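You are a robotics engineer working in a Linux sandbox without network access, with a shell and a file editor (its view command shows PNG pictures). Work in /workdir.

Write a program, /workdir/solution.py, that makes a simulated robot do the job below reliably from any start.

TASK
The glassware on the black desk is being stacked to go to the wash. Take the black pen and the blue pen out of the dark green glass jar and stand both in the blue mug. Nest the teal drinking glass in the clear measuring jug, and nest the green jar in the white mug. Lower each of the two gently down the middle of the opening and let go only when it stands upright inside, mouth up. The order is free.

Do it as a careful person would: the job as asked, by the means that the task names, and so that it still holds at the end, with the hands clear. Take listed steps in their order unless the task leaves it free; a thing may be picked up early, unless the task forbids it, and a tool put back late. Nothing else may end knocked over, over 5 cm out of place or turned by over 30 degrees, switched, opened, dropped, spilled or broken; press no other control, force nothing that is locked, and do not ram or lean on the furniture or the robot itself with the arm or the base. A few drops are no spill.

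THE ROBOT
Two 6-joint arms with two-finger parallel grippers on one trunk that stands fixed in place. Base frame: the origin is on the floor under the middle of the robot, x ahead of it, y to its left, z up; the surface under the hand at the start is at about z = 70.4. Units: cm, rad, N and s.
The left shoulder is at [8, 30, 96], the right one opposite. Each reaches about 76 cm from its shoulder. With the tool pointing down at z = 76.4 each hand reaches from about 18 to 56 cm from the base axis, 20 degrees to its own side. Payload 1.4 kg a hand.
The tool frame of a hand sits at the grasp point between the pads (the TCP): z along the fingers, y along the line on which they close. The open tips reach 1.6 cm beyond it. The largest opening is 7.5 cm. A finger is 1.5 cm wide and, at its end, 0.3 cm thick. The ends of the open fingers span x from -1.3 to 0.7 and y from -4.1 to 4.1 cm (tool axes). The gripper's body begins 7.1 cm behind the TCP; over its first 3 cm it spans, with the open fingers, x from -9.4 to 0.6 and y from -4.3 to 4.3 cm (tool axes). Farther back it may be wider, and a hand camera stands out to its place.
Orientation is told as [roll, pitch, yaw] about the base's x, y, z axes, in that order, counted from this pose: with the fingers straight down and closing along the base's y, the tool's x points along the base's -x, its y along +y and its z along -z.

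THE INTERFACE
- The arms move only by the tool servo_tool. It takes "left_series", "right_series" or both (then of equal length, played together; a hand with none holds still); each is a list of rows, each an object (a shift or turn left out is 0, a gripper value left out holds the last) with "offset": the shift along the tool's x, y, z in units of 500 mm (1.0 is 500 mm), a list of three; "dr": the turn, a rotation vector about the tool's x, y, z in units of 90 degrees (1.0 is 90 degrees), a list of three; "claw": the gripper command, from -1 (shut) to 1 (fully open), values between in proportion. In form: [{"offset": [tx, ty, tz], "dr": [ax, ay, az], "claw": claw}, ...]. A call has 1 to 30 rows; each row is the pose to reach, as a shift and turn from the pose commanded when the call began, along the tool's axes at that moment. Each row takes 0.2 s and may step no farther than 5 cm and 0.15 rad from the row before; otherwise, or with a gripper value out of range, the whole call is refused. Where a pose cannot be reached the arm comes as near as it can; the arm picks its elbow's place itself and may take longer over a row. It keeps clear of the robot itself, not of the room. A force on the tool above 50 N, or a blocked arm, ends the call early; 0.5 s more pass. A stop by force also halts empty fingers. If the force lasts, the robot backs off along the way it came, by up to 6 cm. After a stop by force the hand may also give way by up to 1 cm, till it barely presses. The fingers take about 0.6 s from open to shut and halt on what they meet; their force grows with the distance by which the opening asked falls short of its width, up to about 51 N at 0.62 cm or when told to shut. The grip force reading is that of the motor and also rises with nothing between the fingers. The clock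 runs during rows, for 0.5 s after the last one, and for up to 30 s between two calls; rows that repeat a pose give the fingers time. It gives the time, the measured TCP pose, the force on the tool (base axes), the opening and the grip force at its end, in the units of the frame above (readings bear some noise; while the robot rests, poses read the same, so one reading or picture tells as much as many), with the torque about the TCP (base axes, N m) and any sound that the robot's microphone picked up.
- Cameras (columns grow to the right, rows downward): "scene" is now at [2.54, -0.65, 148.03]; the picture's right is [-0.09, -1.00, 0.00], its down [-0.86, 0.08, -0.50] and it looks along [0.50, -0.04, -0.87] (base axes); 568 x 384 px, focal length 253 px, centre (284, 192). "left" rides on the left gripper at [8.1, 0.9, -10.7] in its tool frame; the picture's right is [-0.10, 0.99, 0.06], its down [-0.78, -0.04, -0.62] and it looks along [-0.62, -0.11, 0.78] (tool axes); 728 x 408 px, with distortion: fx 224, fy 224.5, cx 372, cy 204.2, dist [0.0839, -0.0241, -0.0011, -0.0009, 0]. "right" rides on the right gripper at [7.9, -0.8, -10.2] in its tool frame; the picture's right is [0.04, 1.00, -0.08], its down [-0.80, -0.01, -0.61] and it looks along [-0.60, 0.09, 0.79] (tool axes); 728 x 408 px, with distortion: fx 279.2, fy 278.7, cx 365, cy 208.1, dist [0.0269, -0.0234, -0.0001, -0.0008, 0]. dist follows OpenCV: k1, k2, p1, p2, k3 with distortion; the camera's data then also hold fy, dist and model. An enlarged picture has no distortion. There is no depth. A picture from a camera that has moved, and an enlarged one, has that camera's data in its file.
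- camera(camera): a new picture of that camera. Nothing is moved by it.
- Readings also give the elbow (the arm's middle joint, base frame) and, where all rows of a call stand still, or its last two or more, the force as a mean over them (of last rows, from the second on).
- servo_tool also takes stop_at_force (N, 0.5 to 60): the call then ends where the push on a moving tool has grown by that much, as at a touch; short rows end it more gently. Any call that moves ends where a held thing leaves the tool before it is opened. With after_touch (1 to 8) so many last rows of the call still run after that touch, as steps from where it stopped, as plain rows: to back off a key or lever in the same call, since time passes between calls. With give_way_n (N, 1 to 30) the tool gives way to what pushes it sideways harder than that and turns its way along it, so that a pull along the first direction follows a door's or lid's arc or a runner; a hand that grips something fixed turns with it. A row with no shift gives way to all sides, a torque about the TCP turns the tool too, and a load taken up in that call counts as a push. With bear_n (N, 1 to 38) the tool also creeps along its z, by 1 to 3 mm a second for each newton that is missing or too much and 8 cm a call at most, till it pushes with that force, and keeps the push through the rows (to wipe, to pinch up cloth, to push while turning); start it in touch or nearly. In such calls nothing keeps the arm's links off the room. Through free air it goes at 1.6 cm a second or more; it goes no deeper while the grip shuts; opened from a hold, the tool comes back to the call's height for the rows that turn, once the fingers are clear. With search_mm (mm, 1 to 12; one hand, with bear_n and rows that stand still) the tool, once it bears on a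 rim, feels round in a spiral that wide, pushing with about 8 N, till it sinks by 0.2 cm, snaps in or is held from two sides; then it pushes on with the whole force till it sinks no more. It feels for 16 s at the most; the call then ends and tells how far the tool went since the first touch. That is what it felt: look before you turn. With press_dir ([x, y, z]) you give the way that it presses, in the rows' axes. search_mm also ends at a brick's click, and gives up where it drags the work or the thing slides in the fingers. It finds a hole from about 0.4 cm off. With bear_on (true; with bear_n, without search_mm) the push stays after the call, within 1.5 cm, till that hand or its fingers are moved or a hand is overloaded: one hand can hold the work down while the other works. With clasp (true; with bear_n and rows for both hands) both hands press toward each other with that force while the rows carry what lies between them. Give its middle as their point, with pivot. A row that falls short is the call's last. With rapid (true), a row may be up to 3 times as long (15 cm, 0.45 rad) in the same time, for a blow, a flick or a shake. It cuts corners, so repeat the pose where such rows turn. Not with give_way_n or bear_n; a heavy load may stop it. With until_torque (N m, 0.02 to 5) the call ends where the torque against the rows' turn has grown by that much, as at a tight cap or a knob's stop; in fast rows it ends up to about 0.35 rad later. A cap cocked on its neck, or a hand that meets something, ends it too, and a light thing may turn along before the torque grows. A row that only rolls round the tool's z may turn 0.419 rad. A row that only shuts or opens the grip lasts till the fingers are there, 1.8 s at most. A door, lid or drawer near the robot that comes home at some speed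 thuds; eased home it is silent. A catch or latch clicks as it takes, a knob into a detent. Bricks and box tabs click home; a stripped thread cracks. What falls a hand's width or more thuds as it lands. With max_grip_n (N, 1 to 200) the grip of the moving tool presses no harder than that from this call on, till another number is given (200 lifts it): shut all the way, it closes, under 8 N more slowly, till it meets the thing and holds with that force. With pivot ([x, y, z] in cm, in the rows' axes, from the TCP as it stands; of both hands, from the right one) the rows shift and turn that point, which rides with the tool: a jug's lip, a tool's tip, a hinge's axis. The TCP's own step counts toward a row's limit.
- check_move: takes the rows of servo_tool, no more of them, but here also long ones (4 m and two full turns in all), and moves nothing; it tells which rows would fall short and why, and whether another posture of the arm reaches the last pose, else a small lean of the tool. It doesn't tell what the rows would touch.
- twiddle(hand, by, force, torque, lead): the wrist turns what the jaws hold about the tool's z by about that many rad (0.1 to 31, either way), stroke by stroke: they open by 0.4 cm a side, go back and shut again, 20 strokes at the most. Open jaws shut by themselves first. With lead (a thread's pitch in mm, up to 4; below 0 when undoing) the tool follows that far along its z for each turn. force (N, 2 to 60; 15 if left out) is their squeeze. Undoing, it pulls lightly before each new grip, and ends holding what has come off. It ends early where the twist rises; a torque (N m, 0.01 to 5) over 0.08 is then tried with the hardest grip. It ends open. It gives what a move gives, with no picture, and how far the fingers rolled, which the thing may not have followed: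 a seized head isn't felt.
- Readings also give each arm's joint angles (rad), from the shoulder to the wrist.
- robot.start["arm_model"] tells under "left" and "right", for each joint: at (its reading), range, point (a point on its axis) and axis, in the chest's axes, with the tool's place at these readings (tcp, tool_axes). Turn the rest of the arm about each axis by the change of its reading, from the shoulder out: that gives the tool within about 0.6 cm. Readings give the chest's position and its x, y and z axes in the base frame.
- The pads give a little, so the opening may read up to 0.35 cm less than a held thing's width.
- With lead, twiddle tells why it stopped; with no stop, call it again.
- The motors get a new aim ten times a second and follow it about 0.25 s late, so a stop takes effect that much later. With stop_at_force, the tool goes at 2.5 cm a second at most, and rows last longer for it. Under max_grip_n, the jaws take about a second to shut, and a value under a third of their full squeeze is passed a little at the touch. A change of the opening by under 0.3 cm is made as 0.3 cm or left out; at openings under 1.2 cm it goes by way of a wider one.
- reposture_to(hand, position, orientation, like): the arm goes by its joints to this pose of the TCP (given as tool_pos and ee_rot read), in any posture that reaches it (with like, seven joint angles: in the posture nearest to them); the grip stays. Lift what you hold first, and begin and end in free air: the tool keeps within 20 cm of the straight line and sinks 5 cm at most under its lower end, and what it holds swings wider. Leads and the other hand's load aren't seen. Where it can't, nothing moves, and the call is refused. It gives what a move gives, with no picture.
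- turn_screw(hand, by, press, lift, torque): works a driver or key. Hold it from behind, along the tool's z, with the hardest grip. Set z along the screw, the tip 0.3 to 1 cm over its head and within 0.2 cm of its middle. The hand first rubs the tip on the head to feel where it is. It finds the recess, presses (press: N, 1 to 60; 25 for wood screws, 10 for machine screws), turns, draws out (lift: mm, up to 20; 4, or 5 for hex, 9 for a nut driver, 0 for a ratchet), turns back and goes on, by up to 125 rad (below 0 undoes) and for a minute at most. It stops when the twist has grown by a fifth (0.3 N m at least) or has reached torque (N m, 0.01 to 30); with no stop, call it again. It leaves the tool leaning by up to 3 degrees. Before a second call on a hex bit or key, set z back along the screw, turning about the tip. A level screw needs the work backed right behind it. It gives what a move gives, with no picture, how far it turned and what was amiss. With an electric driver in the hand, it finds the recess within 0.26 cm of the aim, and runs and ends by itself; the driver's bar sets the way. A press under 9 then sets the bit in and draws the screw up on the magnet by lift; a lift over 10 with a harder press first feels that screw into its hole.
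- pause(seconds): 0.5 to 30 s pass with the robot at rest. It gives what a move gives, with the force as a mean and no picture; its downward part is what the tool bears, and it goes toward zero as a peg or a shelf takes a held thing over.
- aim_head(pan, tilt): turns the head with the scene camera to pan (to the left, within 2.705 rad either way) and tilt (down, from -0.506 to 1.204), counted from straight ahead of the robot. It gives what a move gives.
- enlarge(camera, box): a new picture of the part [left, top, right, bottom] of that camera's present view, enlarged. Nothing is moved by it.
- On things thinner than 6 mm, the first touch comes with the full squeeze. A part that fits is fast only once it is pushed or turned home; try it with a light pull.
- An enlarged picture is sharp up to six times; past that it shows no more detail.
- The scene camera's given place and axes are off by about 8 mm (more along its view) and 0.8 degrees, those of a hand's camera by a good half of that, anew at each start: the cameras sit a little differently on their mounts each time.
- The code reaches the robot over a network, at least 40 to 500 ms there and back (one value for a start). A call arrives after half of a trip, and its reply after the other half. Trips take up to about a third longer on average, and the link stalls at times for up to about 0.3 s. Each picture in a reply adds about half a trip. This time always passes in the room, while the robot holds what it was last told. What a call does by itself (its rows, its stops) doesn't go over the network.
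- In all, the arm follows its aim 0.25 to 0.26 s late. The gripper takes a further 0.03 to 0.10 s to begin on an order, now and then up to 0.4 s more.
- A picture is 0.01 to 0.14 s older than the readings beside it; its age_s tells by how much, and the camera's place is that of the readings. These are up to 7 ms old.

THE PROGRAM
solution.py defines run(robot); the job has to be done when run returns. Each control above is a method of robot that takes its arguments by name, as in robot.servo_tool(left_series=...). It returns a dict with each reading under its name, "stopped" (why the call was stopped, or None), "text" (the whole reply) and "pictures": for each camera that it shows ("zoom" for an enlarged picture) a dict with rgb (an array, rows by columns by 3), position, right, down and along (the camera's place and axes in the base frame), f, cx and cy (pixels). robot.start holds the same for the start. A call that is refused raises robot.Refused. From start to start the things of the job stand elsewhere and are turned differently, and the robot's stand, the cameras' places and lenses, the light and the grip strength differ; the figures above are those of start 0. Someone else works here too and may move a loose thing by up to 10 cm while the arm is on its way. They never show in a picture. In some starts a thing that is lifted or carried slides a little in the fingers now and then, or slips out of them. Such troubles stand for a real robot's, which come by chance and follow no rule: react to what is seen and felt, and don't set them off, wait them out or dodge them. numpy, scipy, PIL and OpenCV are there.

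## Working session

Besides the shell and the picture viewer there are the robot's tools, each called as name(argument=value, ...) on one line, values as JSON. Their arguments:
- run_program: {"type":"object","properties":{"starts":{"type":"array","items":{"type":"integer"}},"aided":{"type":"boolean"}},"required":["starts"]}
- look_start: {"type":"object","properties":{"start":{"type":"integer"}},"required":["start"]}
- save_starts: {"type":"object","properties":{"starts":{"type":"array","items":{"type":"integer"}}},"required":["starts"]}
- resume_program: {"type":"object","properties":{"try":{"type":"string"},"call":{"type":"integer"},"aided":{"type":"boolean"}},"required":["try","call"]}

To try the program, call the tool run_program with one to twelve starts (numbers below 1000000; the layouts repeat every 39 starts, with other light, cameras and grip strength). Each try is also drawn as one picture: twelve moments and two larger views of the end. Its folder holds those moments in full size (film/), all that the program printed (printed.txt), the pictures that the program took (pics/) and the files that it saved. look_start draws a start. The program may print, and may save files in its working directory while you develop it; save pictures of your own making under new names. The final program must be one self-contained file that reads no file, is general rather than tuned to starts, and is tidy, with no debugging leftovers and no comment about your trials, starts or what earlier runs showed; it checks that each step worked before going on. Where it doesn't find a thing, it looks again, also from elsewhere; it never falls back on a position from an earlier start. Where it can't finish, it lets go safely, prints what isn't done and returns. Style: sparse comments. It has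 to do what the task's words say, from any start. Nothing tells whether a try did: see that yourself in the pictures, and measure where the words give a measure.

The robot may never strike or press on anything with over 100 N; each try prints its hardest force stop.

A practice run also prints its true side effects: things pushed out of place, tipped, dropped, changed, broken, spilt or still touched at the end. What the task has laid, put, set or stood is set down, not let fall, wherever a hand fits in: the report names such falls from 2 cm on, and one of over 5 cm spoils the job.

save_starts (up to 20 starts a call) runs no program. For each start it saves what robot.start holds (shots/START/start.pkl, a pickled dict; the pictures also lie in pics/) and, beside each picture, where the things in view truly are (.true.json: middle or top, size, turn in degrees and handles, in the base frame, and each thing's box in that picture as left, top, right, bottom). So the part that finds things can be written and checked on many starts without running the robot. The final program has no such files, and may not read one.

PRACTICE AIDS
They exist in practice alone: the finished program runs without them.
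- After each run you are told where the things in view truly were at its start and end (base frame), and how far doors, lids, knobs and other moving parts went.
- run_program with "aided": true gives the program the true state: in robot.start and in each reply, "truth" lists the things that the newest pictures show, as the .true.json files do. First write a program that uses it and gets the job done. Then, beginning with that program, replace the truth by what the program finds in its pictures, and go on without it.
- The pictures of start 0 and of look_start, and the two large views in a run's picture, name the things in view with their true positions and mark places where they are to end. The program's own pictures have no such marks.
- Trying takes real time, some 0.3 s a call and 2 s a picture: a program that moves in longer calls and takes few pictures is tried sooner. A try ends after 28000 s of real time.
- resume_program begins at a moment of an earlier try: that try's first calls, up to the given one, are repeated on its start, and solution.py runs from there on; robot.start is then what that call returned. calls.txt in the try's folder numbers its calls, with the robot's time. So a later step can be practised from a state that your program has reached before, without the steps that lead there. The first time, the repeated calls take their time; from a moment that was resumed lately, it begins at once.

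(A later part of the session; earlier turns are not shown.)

```bash
cd /workdir && cat src/c_world.py
```

```text
# ------------------------------------------------------------------------------------- world

Trace = namedtuple('Trace', 'kind points part pixels normals scale')


class World:
    """What is known of the vessels, the furniture and the errors of the robot's readings."""

    RESIDUAL = np.array([0.1] * 3 + [0.003] * 3)

    def __init__(self):
        spreads = {'desk': [5.0], 'scene': [0.5, 0.5, 1.0] + [0.01] * 3, 'head': [0.0007] * 3}
        for side in SIDES:
            spreads[side, 'offsets'] = np.radians([1, 0.8, 0.8, 2, 2.5, 4])
            spreads[side, 'gains'] = [0.003] * 6
            spreads[side, 'mount'] = [0.2] * 3 + [0.006] * 3
            spreads[side, 'rest'] = self.RESIDUAL
        # A vessel has x, y, height of its foot over the desk, two tilts and its own height.
        spreads.update({kind: [0.0] * 6 for kind in SHAPES})
        ends = np.cumsum([len(s) for s in spreads.values()])
        self.at = {name: np.arange(end - len(s), end) for (name, s), end in zip(spreads.items(), ends)}
        self.state = np.zeros(ends[-1])
        self.state[self.at['desk']] = 74.0
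        for side in SIDES:
            self.state[self.at[side, 'gains']] = JOINT_GAINS[side]
        self.cov = np.diag(np.concatenate(list(spreads.values()))**2)
        self.known = []
        self.held = {}
        self.mounts = {side: np.zeros(3) for side in SIDES}
        self.pens, self.homes = {}, dict.fromkeys(PENS, 'jar')
        self.synth = self.last_tools = None
        self.rng = np.random.default_rng(0)

    @property
    def desk(self):
        return self.state[self.at['desk'][0]]

    def height(self, kind):
        return self.state[self.at[kind][5]]

    def foot(self, kind):
        return self.state[self.at[kind][:3]] + self.desk * UP

    def middle(self, kind):
        return self.foot(kind) + self.height(kind) / 2 * UP

    def seat(self, kind):
        return self.foot(kind) + SHAPES[kind].floor * self.height(kind) * UP

    def mouth(self, kind):
        return self.foot(kind) + self.height(kind) * UP

    def bores(self, kind):
        """Inner radii at the floor and at the mouth."""
        shape = SHAPES[kind]
        return (np.array([shape.foot - shape.heel, shape.mouth]) - shape.wall) * self.height(kind)

    def pen_size(self):
        return PEN_LENGTH * self.height('jar'), PEN_RADIUS * self.height('jar')

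    def loosen(self, name, spread):
        index = self.at[name][:len(spread)]
        self.cov[index, index] += np.square(spread)

    def fade(self, name, keep, spread):
        index = self.at[name][:len(spread)]
        self.state[index] *= keep
        self.cov[index] *= keep
        self.cov[:, index] *= keep
        self.loosen(name, np.sqrt(1 - keep**2) * np.asarray(spread))

    def put(self, kind, values, spread):
        self.fade(kind, 0, spread)
        self.state[self.at[kind][:len(values)]] = values

    def take(self, kind, side, tool):
        self.held[kind] = (side, inv(tool) @ pose(self.foot(kind)))
        self.put(kind, [0] * 5, [0.2, 0.2, 0.1, 0, 0])

    def jiggle(self, kind, amount):
        """Allow for a standing vessel having shifted, or a held one having swung about its rim."""
        self.loosen(kind, [amount] * (3 if kind in self.held else 2))
        if kind in self.held:
            lever = 0.9 * self.height(kind)
            swings = 0.2 * amount * np.array([[0, lever, 0, 1, 0, 0], [-lever, 0, 0, 0, 1, 0]])
            self.cov[np.ix_(self.at[kind], self.at[kind])] += swings.T @ swings

    def leave(self, kind, foot):
        self.held.pop(kind, None)
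        self.put(kind, [*(foot - self.desk * UP), 0, 0], [0.3, 0.3, 0, 0, 0])

    def tool_error(self, side, told, state=None):
        """Shift and turn from a tool pose as it is read to where the tool truly is."""
        state = self.state if state is None else state
        offsets, gains, mount, rest = (state[..., self.at[side, name]]
                                       for name in ('offsets', 'gains', 'mount', 'rest'))
        steps = offsets + gains * posture(side, told).angles
        error = np.einsum('...j,...jk->...k', steps, jacobian(side, told)) + rest
        return [error[..., part] + np.einsum('...jk,...k->...j', told[..., :3, :3], mount[..., part])
                for part in (slice(3), slice(3, 6))]

    def true_tool(self, side, told, state=None):
        return moved(told, *self.tool_error(side, told, state))

    def told_tool(self, side, true, rounds=3):
        told = true
        for _ in range(rounds):
            shift, turn = self.tool_error(side, told)
            told = moved(true, -shift, -turn)
        return told

    def camera(self, view, state):
        if view.camera == 'scene':
            error = state[..., self.at['scene']]
            return view.told @ pose(error[..., :3], error[..., 3:] + state[..., self.at['head']])
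        told = view.tools[view.camera]
        return (self.true_tool(view.camera, told, state) @ pose(-self.mounts[view.camera])
                @ inv(told) @ view.told)

    def vessel(self, kind, tools, state=None):
        state = self.state if state is None else state
        x, y, z, roll, pitch, _ = np.moveaxis(state[..., self.at[kind]], -1, 0)
        if kind not in self.held:
            return pose(vec(x, y, z + state[..., self.at['desk'][0]]), vec(roll, pitch, 0))
        side, grip = self.held[kind]
        return self.true_tool(side, tools[side], state) @ grip @ pose(vec(x, y, z), vec(roll, pitch, 0))

    def frame(self, kind, tools, state=None):
        """The vessel's pose, scaled by its height."""
        height = (self.state if state is None else state)[..., self.at[kind][5]]
        return self.vessel(kind, tools, state) * vec(height, height, height, 1)[..., None, :]

    def place(self, view):
        """Set the view's pose, and mask what the arms cover in it."""
        view.pose = self.camera(view, self.state)
        view.frames = {kind: self.frame(kind, view.tools) for kind in self.known}
        view.covered[:] = 0
        for side in SIDES:
            tool, opening = self.true_tool(side, view.tools[side]), view.reading[side + '_grip_width']
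            for hull in finger_hulls(opening):
                corners = apply(tool, hull)
                if side == view.camera or apply(inv(view.pose), corners)[:, 2].min() > 2:
                    pixels = cv2.convexHull(view.project(corners).clip(-9000, 9000).astype(np.int32))
                    margin = 0.8 * view.focal / norm(tool[:3, 3] - view.eye)
                    cv2.fillConvexPoly(view.covered, pixels, 1)
                    cv2.polylines(view.covered, [pixels], True, 1, int(margin) + 1)
            if side != view.camera:
                centres, radii = body_balls(side, tool, opening)
                depths = apply(inv(view.pose), centres)[:, 2]
                for (u, v), radius, depth in zip(view.project(centres), radii, depths):
                    if depth > radius:
                        cv2.circle(view.covered, (int(u), int(v)),
                                   int((radius + 0.4) * view.focal / depth), 1, -1)

    def trace(self, view, kind):
        """The part of a vessel's outline that the view should show."""
        frame = view.frames[kind]
        local, normals, seen, part = outline(kind, apply(inv(frame), [view.eye])[0])
        points = apply(frame, local)
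        pixels = view.project(points)
        seen = seen & view.shows(pixels)
        for front in view.frames:
            nested = front == 'jug' and norm((frame - view.frames[front])[:2, 3]) < 4
            if front != kind and not nested:
                seen &= ~behind(front, view.frames[front], view.eye, points)
        normals = unit((normals @ frame[:3, :3].T @ view.pose[:3, :3])[:, :2])
        scale = view.focal / norm(points.mean(0) - view.eye)
        return Trace(kind, local[seen], part[seen], pixels[seen], normals[seen], scale)

    def linearise(self, view, kinds, root):
        """Traces, each with how its pixels move along the columns of root."""
        self.place(view)
        traces = [t for t in (self.trace(view, kind) for kind in kinds) if len(t.part) >= 8]
        states = self.state + 0.01 * root.T
        cameras = self.camera(view, states)
        return [(t, 100 * (view.project(apply(self.frame(t.kind, view.tools, states), t.points),
                                        cameras) - t.pixels)) for t in traces]

    def update(self, view, kinds):
        """Fit these vessels' outlines: a random search over what is uncertain, then the edges."""
        values, vectors = np.linalg.eigh(self.cov)
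        root = (vectors * np.sqrt(abs(values)))[:, values > 1e-12]
        prior, step = self.state, np.zeros(root.shape[1])
        for spread in (1.3, 0.6, 0.25, 0.1):
            fits = self.linearise(view, kinds, root)
            blurs = [spread * np.sqrt((slopes**2).sum(0).mean()) for _, slopes in fits]
            if max(blurs, default=0) < 2:
                break
            tries = spread * self.rng.normal(size=(3000, len(step)))
            tries[0] = 0
            shown = np.concatenate([slopes.reshape(len(step), -1) for _, slopes in fits], 1)
            ways, sizes, _ = np.linalg.svd(shown, full_matrices=False)
            ways = ways[:, :6][:, spread * sizes[:6] > 6]
            tries = tries @ ways @ ways.T
            merit = -0.5 * ((step + tries)**2).sum(1)
            for (t, slopes), blur in zip(fits, blurs):
                pixels = t.pixels + np.tensordot(tries, slopes, 1)
                outward = np.clip(0.35 * blur, 2.5, 1.5 * t.scale) * t.normals
                merit += (view.contrast(t.kind, t.part, pixels, outward) * view.shows(pixels)).sum(1) * (
                    0.5 if t.kind == 'jug' else 1)
            step = step + tries[merit.argmax()]
            self.state = prior + root @ step
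        for reach in (7, 5, 3, 3):
            info, pull = np.eye(len(step)), -step
            view.matches = {}
            for t, slopes in self.linearise(view, kinds, root):
                noise = np.hypot(0.8, 0.07 * t.scale)
                distance, clear = view.edges(t, round(reach * noise))
                weight = clear / (1 + (3 * distance / reach / noise)**2)**2 / (1.3 * noise)**2
                # Blur and glare swell an outline by an unknown part of a pixel.
                weight = np.diag(weight) - np.outer(weight, weight) / (weight.sum() + 0.4**-2)
                rows = (slopes * t.normals).sum(-1)
                info, pull = info + rows @ weight @ rows.T, pull + rows @ weight @ (distance - 0.25)
                view.matches[t.kind] = (np.mean((clear > 0) & (abs(distance) < 1.3 * noise)), len(t.part))
            step = step + np.linalg.solve(info, pull)
            self.state = prior + root @ step
        self.cov = root @ inv(info) @ root.T
        self.place(view)

    def observe(self, view, kinds=None):
        """Learn from the vessels that the view shows where they are expected; return those."""
        kinds = list(self.known if kinds is None else kinds)
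        self.fade('head', 0, [0.0007] * 3)
        for side in SIDES:
            shift, turn = difference((self.last_tools or view.tools)[side], view.tools[side])
            self.fade((side, 'rest'), np.exp(-norm(shift) / 15 - norm(turn) / 0.6), self.RESIDUAL)
        self.last_tools = view.tools
        for kind in kinds:
            self.loosen(kind, [0.03, 0.03])
        state, cov, matches = self.state, self.cov, {}
        while True:
            self.update(view, kinds)
            matches.update(view.matches)
            worst = min(view.matches, key=view.matches.get, default=None)
            if worst is None or view.matches[worst][0] >= 0.55:
                break
            kinds.remove(worst)
            self.state, self.cov = state, cov
        view.matches = matches
        return {kind for kind, (share, count) in matches.items() if share >= 0.55 and count >= 16}

    def candidates(self, view, kind):
        """The likeliest (x, y, height) for a vessel that stands on the desk, best first."""
        shape = SHAPES[kind]
        sizes = [self.height(kind)] if kind in self.known else np.geomspace(shape.low, shape.high, 5)
        tries = vec(*grid(np.arange(12, 95, 0.7), np.arange(-90, 90, 0.7), sizes))
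        body = vec(tries[:, 0], tries[:, 1], self.desk + 0.4 * tries[:, 2])
        body += unit((view.eye - body) * (1, 1, 0)) * shape.foot * tries[:, 2:]
        pixels = view.project(body)[:, None]
        keep = view.shows(pixels)[:, 0]
        if kind in ('white', 'jug'):
            keep &= sample(view.image, pixels)[:, 0].min(1) > (70 if kind == 'white' else 30)
        else:
            keep &= view.colour(kind, pixels)[:, 0] > 0.4
        for neighbour in self.known:
            if neighbour != kind and neighbour not in self.held:
                apart = norm(tries[:, :2] - self.foot(neighbour)[:2], axis=1)
                keep &= (apart > 6) & (apart < 70)
        tries, found = tries[keep], []
        if not len(tries):
            return found

        def merits(places, width):
            feet, heights = vec(places[:, 0], places[:, 1], self.desk), places[:, 2:]
            local, normals, seen, part = outline(kind, (view.eye - feet) / heights, 4)
            spots = view.project(feet[:, None] + heights[:, None] * local)
            blur = np.maximum(width * view.focal / norm(feet - view.eye, axis=1), 1.5)
            outward = unit((normals @ view.pose[:3, :3])[..., :2]) * blur[:, None, None]
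            shown = seen & view.shows(spots)
            return ((view.contrast(kind, part, spots, outward) * shown).sum(1)
                    / np.maximum(shown.sum(1), 20))

        merit = np.concatenate([merits(tries[i:i + 8000], 0.7) for i in range(0, len(tries), 8000)])
        while len(found) < 6 and merit.max() > 0.35:
            best = tries[merit.argmax()]
            merit[norm(tries[:, :2] - best[:2], axis=1) < 4] = 0
            near = best + self.rng.normal(size=(600, 3)) * (0.4, 0.4, 0.4 * (len(sizes) > 1))
            fine = merits(near, 0.3)
            found.append((fine.max(), *near[fine.argmax()]))
        return [place for value, *place in sorted(found, reverse=True) if value > 0.45]

    def adopt(self, view, kind, place):
        """Accept a vessel at a new place if its outline fits there."""
        state, cov, known = self.state.copy(), self.cov.copy(), list(self.known)
        x, y, height = place
        if kind in known:
            self.put(kind, [x, y, 0, 0, 0], [0.7, 0.7, 0, 0, 0])
        else:
            self.put(kind, [x, y, 0, 0, 0, height], [0.7, 0.7, 0, 0, 0, 0.6])
            self.known.append(kind)
            # Were the desk higher, the same picture would show a nearer and smaller vessel.
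            link = np.eye(len(state))
            link[self.at[kind][[0, 1, 5]], self.at['desk'][0]] = (
                np.r_[view.eye[:2] - (x, y), -height] / (view.eye[2] - self.desk))
            self.cov = link @ self.cov @ link.T
        if kind in self.observe(view) and view.matches[kind][0] > 0.62 and view.matches[kind][1] >= 28:
            return True
        self.state, self.cov, self.known = state, cov, known
        self.place(view)
        return False

    def fit_pen(self, views, name, build, tries, spread):
        """Refine the best of these tries; build turns them into a pen's ends and a prior merit."""
        for shrink in (1, 0.5, 0.2, 0):
            ends, merit = build(tries)
            total, count = np.sum([view.pen_evidence(name, ends, self.pen_size()[1]) for view in views], 0)
            merit = merit + total / (0.5 * count + 0.5 * np.median(count) + 4)
            best = tries[np.argsort(-merit)[:int(1 + 25 * shrink)]].repeat(60, 0)
            tries = best + shrink * np.asarray(spread) * self.rng.normal(size=best.shape)
        return ends[merit.argmax()], merit.max()

    def standing_pen(self, views, name, kind):
        """The best fit for a pen that stands in this vessel, and its merit."""
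        length, radius = self.pen_size()
        room, centres = self.bores(kind) - radius + 0.15, np.array([self.seat(kind), self.mouth(kind)])
        mates = [ends for mate, ends in self.pens.items() if mate != name and self.homes[mate] == kind]

        def build(tries):
            offsets = tries / np.maximum(norm(tries, axis=-1) / room, 1)[..., None]
            ends = centres + vec(offsets[..., 0], offsets[..., 1], 0)
            ends[:, 1] = ends[:, 0] + length * unit(ends[:, 1] - ends[:, 0])
            return ends, -sum(segment_gap(along(ends, 8)[:, 5:], mate).min(1) < 1.5 * radius
                              for mate in mates)

        return self.fit_pen(views, name, build, self.rng.uniform(-1, 1, (6000, 2, 2)) * room[:, None],
                            [[0.7], [0.25]])

    def held_pen(self, views, name, tool, grip):
        """The best fit for a pen that may have slid or swung between the fingers, and its merit."""
        spread = np.array([0.3, 0.3, 0.1])

        def build(tries):
            slips = pose(vec(tries[:, 0], 0, tries[:, 1]), vec(0, tries[:, 2], 0))
            return apply(tool @ slips, grip), -0.02 * norm(tries / spread, axis=1)

        return self.fit_pen(views, name, build, 2 * spread * self.rng.normal(size=(1500, 3)),
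                            [0.15, 0.15, 0.02])

    def fit_mount(self, side, views):
        """Find how far the hand's camera sits from where it is told, by the open fingers."""
        view, best = views[0], np.zeros(3)
        field = np.mean([v.edge_field() for v in views], 0)
        camera, (points, ways) = inv(view.tools[side]) @ view.told, finger_edges(side)
        double = 2 * bearing(view.project(points + 0.1 * ways, camera) - view.project(points, camera))
        for blur, span in ((3, 1.3), (1, 0.35), (1, 0.1)):
            tries = best + span * vec(*grid(*[np.linspace(-1, 1, 17)] * 3))
            found = sample(cv2.GaussianBlur(field, (0, 0), blur),
                           view.project(points + tries[:, None], camera))
            best = tries[(found * vec(np.cos(double), np.sin(double))).sum((1, 2)).argmin()]
        self.mounts[side] = best

    def fit_synth(self, views):
        """Place the furniture by the synthesizer's wooden cheek, its last keys and the screen."""
        size = self.desk / SYNTH_DESK
        cheek = np.linspace(-5.5, 20, 14)
        top = np.interp(cheek, (-6.8, 8.3, 22), (12, 13.2, 24.5))
        keys = np.linspace(0, 10, 7)
        probes = [('wood', 1, vec(cheek, -2.3, top)), ('wood', -1, vec(cheek, -0.4, top)),
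                  ('wood', 0.5, vec(cheek, -3.3, 7)), ('wood', -0.5, vec(cheek, -4.3, 4)),
                  ('wood', -0.4, vec(-8, -2.3, [3, 4, 5])), ('pale', 0.5, vec(-5.5, keys, 11.4)),
                  ('pale', -0.5, vec(-8.5, keys, 11))]
        for inset in (-1.1, -0.4, 0.4, 1.1):
            weight = 0.3 * np.sign(inset)
            probes += [('pale', weight, vec(26.3, -30.1 - inset, np.linspace(15, 45, 8))),
                       ('pale', weight, vec(26.3, np.linspace(-33, -85, 10), 12.8 + inset))]
        maps = []
        for view in views:
            r, g, b = np.moveaxis(view.image, -1, 0)
            wood = np.minimum(r - g, 1.5 * (g - b)) / (r + 12) / 0.12 - 0.7
            maps.append({'wood': wood.clip(0, 1), 'pale': (view.image.min(-1) / 50 - 1.2).clip(0, 1)})
        feet = np.array([self.foot(kind) for kind in self.known])

        def frames(tries):
            return pose(vec(tries[:, 0], tries[:, 1], self.desk), vec(0, 0, tries[:, 2]))

        def merits(tries, used):
            total = 0
            for name, weight, points in used:
                points, found, count = apply(frames(tries), size * points), 0, 0
                for view, colours in zip(views, maps):
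                    pixels = view.project(points)
                    shown = view.shows(pixels)
                    found, count = found + sample(colours[name], pixels) * shown, count + shown
                total = total + weight * (found / np.maximum(count, 1)).mean(1)
            return total

        tries = vec(*grid(np.arange(8, 80, 1.2), np.arange(-45, 85, 1.2), np.arange(-1.2, 1.2, 0.07)))
        for foot in feet:
            way = foot[:2] - tries[:, :2]
            aside = way[:, 0] * np.sin(tries[:, 2]) - way[:, 1] * np.cos(tries[:, 2])
            tries = tries[(aside > 5) & (norm(way, axis=1) < 85)]
        tries = tries[merits(tries, [('wood', 1, probes[0][2][1::4])]) > 0.2]
        if not len(tries):
            return False
        for spread in (1, 0.5, 0.2):
            best = tries[np.argsort(-merits(tries, probes))[:8]]
            tries = best.repeat(200, 0) + spread * self.rng.normal(size=(1600, 3)) * (0.8, 0.8, 0.04)
        merit = merits(tries, probes)
        if merit.max() > 1.0:
            self.synth = frames(tries)[merit.argmax()]
        return self.synth is not None
```

```bash
cd /workdir && cat src/d_plan.py src/e_rig.py
```

```text
# ---------------------------------------------------------------------------------- planning

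IMPOSSIBLE = 200.0


def corner_gap(*outside):
    """Distance to a convex body, given how far outside each of its faces a point is."""
    outside = np.array(outside)
    return norm(outside.clip(0), axis=0) + outside.max(0).clip(max=0)


class Planner:
    """Rates tool poses for one arm by reach and clearance, and finds ways between them."""

    def __init__(self, world, side, other_tool, opening, load=None):
        self.world, self.side, self.opening, self.load = world, side, opening, load
        self.other_arm = np.vstack([body_balls(other(side), other_tool, FULL_OPENING)[0][[6, 11, 15, 18, 20]],
                                    other_tool[:3, 3]])

    def gaps(self, centres, radii, spare=()):
        world, gaps = self.world, []
        x, y, z = np.moveaxis(centres, -1, 0)
        for kind in world.known:
            if kind in spare or kind in world.held:
                continue
            shape, foot, height = SHAPES[kind], world.foot(kind), world.height(kind)
            away, over = np.hypot(x - foot[0], y - foot[1]), z - foot[2]
            gaps.append(corner_gap(away - shape.mouth * height - (kind == 'jug'), over - height))
            if shape.handle:  # it may be on any side, so its ring is avoided but not forbidden
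                gaps.append(np.maximum(corner_gap(away - shape.handle * height, over - 0.87 * height) + 1,
                                       radii + 0.2))
            if kind in world.homes.values():
                gaps.append(corner_gap(away - 1.45 * shape.mouth * height, over - 1.33 * world.height('jar')))
        gaps.append(corner_gap(x - 15, abs(y) - 40, z - 90.5))
        if world.synth is not None:
            size = world.desk / SYNTH_DESK
            x, y, z = np.moveaxis(apply(inv(world.synth), centres), -1, 0) / size
            gaps += [size * corner_gap(*faces) for faces in (
                (-8.5 - x, -3.6 - y, z - 14),  # keyboard
                (5 - x, -3.6 - y, 0.77 * (z - 14) - 0.64 * (x - 5)),  # sloping panel
                (13 - x, -7.5 - y, 25 - z),  # case on top
                (-27 - x, x + 13, 23 - y, z - 35),  # guitar bag
                (26 - x, y + 27.8, 10 - z),  # monitor
                (-x, y + 88, z - 30))]  # laptop
        return (np.min(gaps, 0) - radii).min(-1)

    def cost(self, tools, spare=()):
        """The fingers and the load may come as near as they like to the spared vessels."""
        told = self.world.told_tool(self.side, tools, 1)
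        room = np.minimum(posture(self.side, tools).room, posture(self.side, told).room)
        cost = 25 * (1 - room / 0.2).clip(0)**2 + IMPOSSIBLE * (room < 0)
        centres, radii = body_balls(self.side, tools, self.opening)
        gap = np.min([self.gaps(centres, radii), (centres[..., 2] - radii).min(-1) - self.world.desk - 4,
                      norm(centres[..., ::2, None, :] - self.other_arm, axis=-1).min((-1, -2)) - 10], 0)
        ends = finger_balls(self.opening)
        ends = ends if self.load is None else np.vstack([ends, self.load])
        gap = np.minimum(gap, self.gaps(apply(tools, ends[:, :3]), ends[:, 3], spare))
        return cost + 20 * (1 - gap / 3.5).clip(0)**2 + IMPOSSIBLE * (gap < 0)

    def route(self, start, goal, spare=()):
        """Two poses on the way and the goal. The spared vessels count only away from the ends."""
        ends, parts, rng = np.array([start, goal]), np.arange(1, 8) / 7, self.world.rng
        inward = unit((shoulder(self.side) - ends[:, :3, 3]) * (1, 1, 0))
        aside = np.cross(UP, inward)
        floor = self.cost(ends, spare)
        # Each via pose: part of the way toward the other end, up, inward, aside, pitch.
        centre, spread = np.array([[0.15, 4, 2, 0, 0.05]] * 2), np.array([0.2, 6, 6, 5, 0.15])
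        for shrink in (1, 0.5, 0.25):
            tries = centre + shrink * spread * rng.normal(size=(90, 2, 5))
            tries[0], tries[1] = centre, (0.33, 0, 0, 0, 0)
            vias = [moved(between(ends[i], ends[1 - i], t[:, 0].clip(0, 0.5)),
                          t[:, [1]].clip(0) * UP + t[:, [2]] * inward[i] + t[:, [3]] * aside[i],
                          t[:, [4]] * aside[i]) for i, t in enumerate(tries.swapaxes(0, 1))]
            legs = list(zip([start + 0 * vias[0]] + vias, vias + [goal + 0 * vias[0]]))
            path = np.concatenate([between(a, b, parts) for a, b in legs], 1)
            near = norm(path[:, :, None, :3, 3] - ends[:, :3, 3], axis=-1) < 2.5
            cost = (self.cost(path) - (near * floor).max(-1)).clip(0)
            if spare:
                cost[near.any(-1)] = (self.cost(path[near.any(-1)], spare) - floor.max()).clip(0)
            total = cost.mean(1) + 0.5 * cost.max(1) + sum(
                0.1 * norm(shift, axis=-1) + 1.5 * norm(turn, axis=-1)
                for shift, turn in (difference(a, b) for a, b in legs))
            best = total.argmin()
            centre = tries[best]
        if cost[best].max() > IMPOSSIBLE:
            raise Setback('no clear way for the %s arm' % self.side)
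        return [vias[0][best], vias[1][best], goal]


# ---------------------------------------------------------------------------- moving, looking

def rest_pose(side, swing):
    swing = swing * SIDES[side]
    raised = max(swing * SIDES[side], 0)
    return tool_pose(shoulder(side) + 20 * level(swing) + (10 + 7 * raised) * UP, swing, 0.4 + 0.36 * raised)


def watch_pose(side, target, swing=0.1, turn=0.0):
    """A pose near the shoulder from which the hand's camera sees target."""
    swings, turns, pitches, ranges = grid(np.arange(-0.8, 1.01, 0.1), np.arange(-0.5, 0.51, 0.1),
                                          np.arange(0.2, 1.11, 0.1), (21, 25))
    places = shoulder(side) + ranges[:, None] * level(swings * SIDES[side]) + 10 * UP
    ways = target - places
    tools = tool_pose(places, bearing(ways) + turns, pitches)
    aims = np.arctan2(norm(ways[:, :2], axis=1) + 13, 4 - ways[:, 2]) - 0.4
    cost = (abs(swings - swing) + 2 * (turns - turn)**2 + 4 * (pitches - aims)**2 + 0.03 * ranges
            + 100 * (0.14 - posture(side, tools).room).clip(0))
    return tools[cost.argmin()]


class Rig:
    """Moves the tools to true poses and takes pictures for the world model."""

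    def __init__(self, robot):
        self.robot, self.reading, self.world = robot, robot.start, World()
        self.lenses = robot.start['pictures']
        self.command = self.tools
        self.asked = {side: FULL_OPENING for side in SIDES}
        self.loads = {side: None for side in SIDES}
        self.play = {}
        first = {name: View(name, picture, self.reading) for name, picture in self.lenses.items()}
        self.brackets = {side: inv(self.tools[side]) @ first[side].told for side in SIDES}
        self.head = first['scene']

    @property
    def tools(self):
        return {side: read_pose(self.reading, side) for side in SIDES}

    def tool(self, side):
        return self.world.true_tool(side, read_pose(self.reading, side))

    def opening(self, side):
        return self.reading[side + '_grip_width']

    def planner(self, side, opening=None):
        return Planner(self.world, side, self.tool(other(side)),
                       self.opening(side) if opening is None else opening, self.loads[side])

    def sag(self, side, tool):
        laden = any(holder == side for holder, _ in self.world.held.values())
        return laden * JOINT_SAG * jacobian(side, tool)[:, 2]

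    def send(self, side, commands, **options):
        for first in range(0, len(commands), 30):
            chunk = commands[first:first + 30]
            steps = inv(self.command[side]) @ chunk
            rows = [{'offset': (step[:3, 3] / 50).tolist(), 'dr': (turn / (np.pi / 2)).tolist(),
                     'claw': float(2 * self.asked[side] / FULL_OPENING - 1)}
                    for step, turn in zip(steps, turn_of(steps))]
            self.reading = self.robot.servo_tool(**{side + '_series': rows}, **options)
            self.command[side] = chunk[-1]
            shift, turn = difference(self.tools[side], chunk[-1])
            astray = norm(shift) > 5.5 or norm(turn) > 0.17
            if self.reading['stopped'] or 'out of reach' in self.reading['text']:
                log('resync', shift, turn, self.reading['text'].count('out of reach'))
                self.command[side] = self.tools[side]
            if self.reading['stopped'] or astray:
                raise Stopped(self.reading['stopped'] or 'the %s arm fell short' % side)

    def follow(self, side, goals, pace=2.5, **options):
        """Go through true poses, easing in and out; pace is the longest step of a row."""
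        told = [self.world.told_tool(side, goal) for goal in goals]
        knots = [self.command[side]] + [turned(side, tool, self.sag(side, tool)) for tool in told]
        lengths = [max(norm(shift) / pace, norm(turn) / 0.045 / pace, 1e-6)
                   for shift, turn in map(difference, knots, knots[1:])]
        marks = np.r_[0, np.cumsum(lengths)]
        count = int(marks[-1]) + 4
        speeds = np.minimum(np.minimum(np.arange(count) + 1, count - np.arange(count)), 4)
        places = np.interp(np.cumsum(speeds) / speeds.sum() * marks[-1], marks, np.arange(len(marks)))
        legs = np.minimum(places.astype(int), len(goals) - 1)
        self.send(side, np.array([between(knots[i], knots[i + 1], [place - i])[0]
                                  for i, place in zip(legs, places)]), **options)
        self.play.pop(side, None)

    def nudge(self, side, goal, pace=0.6):
        """Step to a nearby true pose, leading each joint by the lag that its friction causes."""
        before, (shift, turn) = self.tools[side], difference(self.tool(side), goal)
        wanted = joint_steps(side, before, moved(before, shift, turn))
        sag, usual = self.sag(side, before), JOINT_PLAY * norm(before[:3, 3] - shoulder(side))
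        lag = joint_steps(side, before, self.command[side]) - sag
        low, high = self.play.get(side, (-usual, usual))
        low, high = np.minimum(low, lag), np.maximum(high, lag)
        lead = (np.where(wanted > 0, high, low) - lag) * np.interp(abs(wanted), (0, 0.003, 0.02), (0, 0.75, 1))
        start = turned(side, self.command[side], lead)
        count = int(max(norm(shift), 15 * abs(wanted).max()) / pace) + 1
        self.send(side, np.concatenate([
            between(self.command[side], start, [0.45, 0.8]),
            between(start, moved(start, shift, turn), np.arange(1, count + 1) / count)]))
        went = joint_steps(side, before, self.tools[side])
        lag = (joint_steps(side, self.tools[side], self.command[side]) - sag).clip(-0.03, 0.03)
        self.play[side] = (np.where(went < -0.001, (lag + low) / 2, low - 0.003 * (wanted < -0.002)),
                           np.where(went > 0.001, (lag + high) / 2, high + 0.003 * (wanted > 0.002)))
        log('nudge', ' | '.join('%3.0f %3.0f %3.0f' % tuple(1000 * v) for v in np.c_[wanted, went, lag]), difference(goal, self.tool(side))[0])

    def settle(self, side, goal, within=0.1):
        for _ in range(5):
            shift, turn = difference(self.tool(side), goal)
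            if norm(shift * (1, 1, 0.4)) < within and norm(turn) < 0.08 * within:
                break
            self.nudge(side, goal)

    def travel(self, side, goal, spare=()):
        way = self.planner(side, max(self.opening(side), self.asked[side])).route(
            self.tool(side), goal, spare)
        self.follow(side, way, 3.0 if self.loads[side] is None else 2.0)

    def grip(self, side, opening, **options):
        self.asked[side] = min(opening, FULL_OPENING)
        self.send(side, np.array([self.command[side]] * 4), **options)

    def descend(self, side, goal, step=1.5):
        """Go down in short steps; return how far above goal something stopped the tool."""
        start = self.tool(side)
        count = int(norm(difference(start, goal)[0]) / step) + 1
        for stage in between(start, goal, np.arange(1, count + 1) / count):
            unpressed = self.command[side]
            for _ in range(2):
                self.nudge(side, stage, pace=0.4)
                log('descend', difference(stage, self.tool(side))[0], difference(self.command[side], self.tools[side])[0], self.reading[side + '_wrist_force'])
                if self.tool(side)[2, 3] - stage[2, 3] < 0.45:
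                    break
            else:
                gap = self.tool(side)[2, 3] - goal[2, 3]
                self.send(side, between(self.command[side], unpressed, [0.25, 0.5, 0.75]))
                self.play.pop(side)
                return gap
        return 0.0

    def rise(self, side, height):
        tool = self.tool(side)
        for part in (0.25, 1):
            self.nudge(side, moved(tool, part * height * UP))

    def watch(self, target, sides=SIDES):
        for side in sorted(sides, key=lambda s: -norm(self.tool(s)[:2, 3] - shoulder(s)[:2])):
            goal = watch_pose(side, target)
            shift, turn = difference(self.tool(side), goal)
            if norm(shift) > 3 or norm(turn) > 0.25:
                self.travel(side, goal)

    def aim(self, pan, tilt):
        self.reading = self.robot.aim_head(pan=float(pan), tilt=float(min(tilt, 1.2)))
        self.head = View('scene', self.robot.camera(camera='scene')['pictures']['scene'], self.reading)
        self.world.place(self.head)
        return self.head

    def look(self, camera, around=None, margin=0.0):
        """A new view; given points, enlarged to them and margin (cm) around them."""
        lens = self.lenses[camera]
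        size = np.array(lens['rgb'].shape[1::-1], float)
        low, high = 0 * size, size
        if around is not None:
            eye = (self.world.camera(self.head, self.world.state) if camera == 'scene' else
                   self.tool(camera) @ pose(-self.world.mounts[camera]) @ self.brackets[camera])
            local = apply(inv(eye), np.reshape(around, (-1, 3)))
            rays = np.vstack([(local[:, :2] + s * margin) / local[:, 2:].clip(1) for s in (1, -1)])
            rays *= 1 + lens.get('dist', [0])[0] * (rays**2).sum(1, keepdims=True).clip(0, 1)
            pixels = np.clip(lens['f'] * rays + (lens['cx'], lens['cy']), 0, size)
            half = size * np.clip((np.ptp(pixels, axis=0) / size).max(), 1 / 5.5, 1) / 2
            middle = np.clip((pixels.min(0) + pixels.max(0)) / 2, half, size - half)
            low, high = middle - half, middle + half
        reply = self.robot.enlarge(camera=camera, box=np.r_[low, high].round().tolist())
        view = View(camera, reply['pictures']['zoom'], self.reading)
        self.world.place(view)
        return view

    def search(self, view, kind):
        """Look for a vessel anywhere on the desk in a view that is still current."""
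        world = self.world
        world.place(view)
        for x, y, height in world.candidates(view, kind)[:3]:
            near = view if view.camera != 'scene' else self.look(
                'scene', (x, y, world.desk + height / 2), 0.6 * height + 3)
            if world.adopt(near, kind, (x, y, height)):
                return True
        return False

    def face_work(self):
        way = np.mean([self.world.middle(kind) for kind in self.world.known], 0) - self.head.eye
        return self.aim(bearing(way) + 0.1, np.arctan2(-way[2], norm(way[:2])) - 0.05)

    def glance(self, side, target):
        """Hand views toward target from poses close to the robot."""
        views = []
        for swing, turn in ((0.4, 0), (0, 0.4), (-0.3, -0.4), (-0.7, 0.1)):
            self.travel(side, watch_pose(side, target, swing, turn * SIDES[side]))
            views.append(self.look(side))
        self.travel(side, watch_pose(side, target))
        self.world.fit_mount(side, views)
        return views

    def survey(self):
        """Find the vessels and the synthesizer, and calibrate both hands on the vessels."""
        world, views = self.world, []

        def search_all(view):
            for kind in SHAPES:
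                if kind not in world.known and (world.known or kind not in ('white', 'jug')):
                    self.search(view, kind)
            views.append(view)

        for side in SIDES:
            x, y, z = self.tool(side)[:3, 3]
            self.follow(side, [tool_pose((x, y, max(z, 101)), 0, 0.4), rest_pose(side, 0.1)], 3.0)
        for swing in (1.1, -0.7, 0.4):
            for side in SIDES:
                self.follow(side, [rest_pose(side, swing / 2), rest_pose(side, swing)], 3.0)
            for pan in (0, 0.8, -0.8):
                if len(world.known) < len(SHAPES):
                    search_all(self.aim(pan, 0.95))
            middle = np.array([50, 0, world.desk])
            if world.known:
                search_all(self.face_work())
                middle = np.mean([world.foot(kind) for kind in world.known], 0)
            for side in sorted(SIDES, key=lambda s: norm(middle - shoulder(s))):
                taken = self.glance(side, middle)
                for view in taken:
                    world.observe(view)
                for view in taken:
                    search_all(view)
            for view in views:
                world.place(view)
            if len(world.known) == len(SHAPES) and world.fit_synth(views):
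                return
        raise Setback('could not find: ' + ', '.join(
            [NAMES[kind] for kind in SHAPES if kind not in world.known] or ['the synthesizer']))

    def inspect(self, kinds, slack=0.15, also=()):
        """Look closely at these vessels with every camera; return the views and those not seen."""
        world, points = self.world, list(also)
        for kind in kinds:
            world.jiggle(kind, slack)
            top = 1.5 if kind in world.homes.values() else 1
            points += list(apply(world.frame(kind, self.tools), [[0, 0, 0], [0, 0, top]]))
        margin = max(SHAPES[kind].mouth * world.height(kind) for kind in kinds) + 1.5
        views = [self.look(camera, points, margin) for camera in ('scene', *SIDES)]
        state, cov, missing = world.state.copy(), world.cov.copy(), []
        for view in views:
            world.observe(view)
        for kind in kinds:
            shares, counts = np.transpose([view.matches.get(kind, (0, 0)) for view in views])
            if shares @ counts < max(0.48 * counts.sum(), 14):
                missing.append(kind)
        if missing:
            world.state, world.cov = state, cov
        for view in views:
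            world.place(view)
        return views, missing

    def refind(self, kind):
        """Search for a vessel that is no longer where it was."""
        world = self.world
        for swing in (None, 0.1, 0.8, -0.5):
            for side in SIDES:
                if swing is not None and self.loads[side] is None:
                    self.travel(side, watch_pose(side, world.foot(kind), swing))
            for camera in ('scene', *SIDES):
                if self.search(self.look(camera), kind) and not self.inspect([kind])[1]:
                    return
        raise Setback('lost sight of the ' + NAMES[kind])

    def locate(self, kind):
        """Close views of a standing vessel, wherever it is now."""
        views, missing = self.inspect([kind])
        if missing:
            self.refind(kind)
            views = self.inspect([kind])[0]
        return views
```

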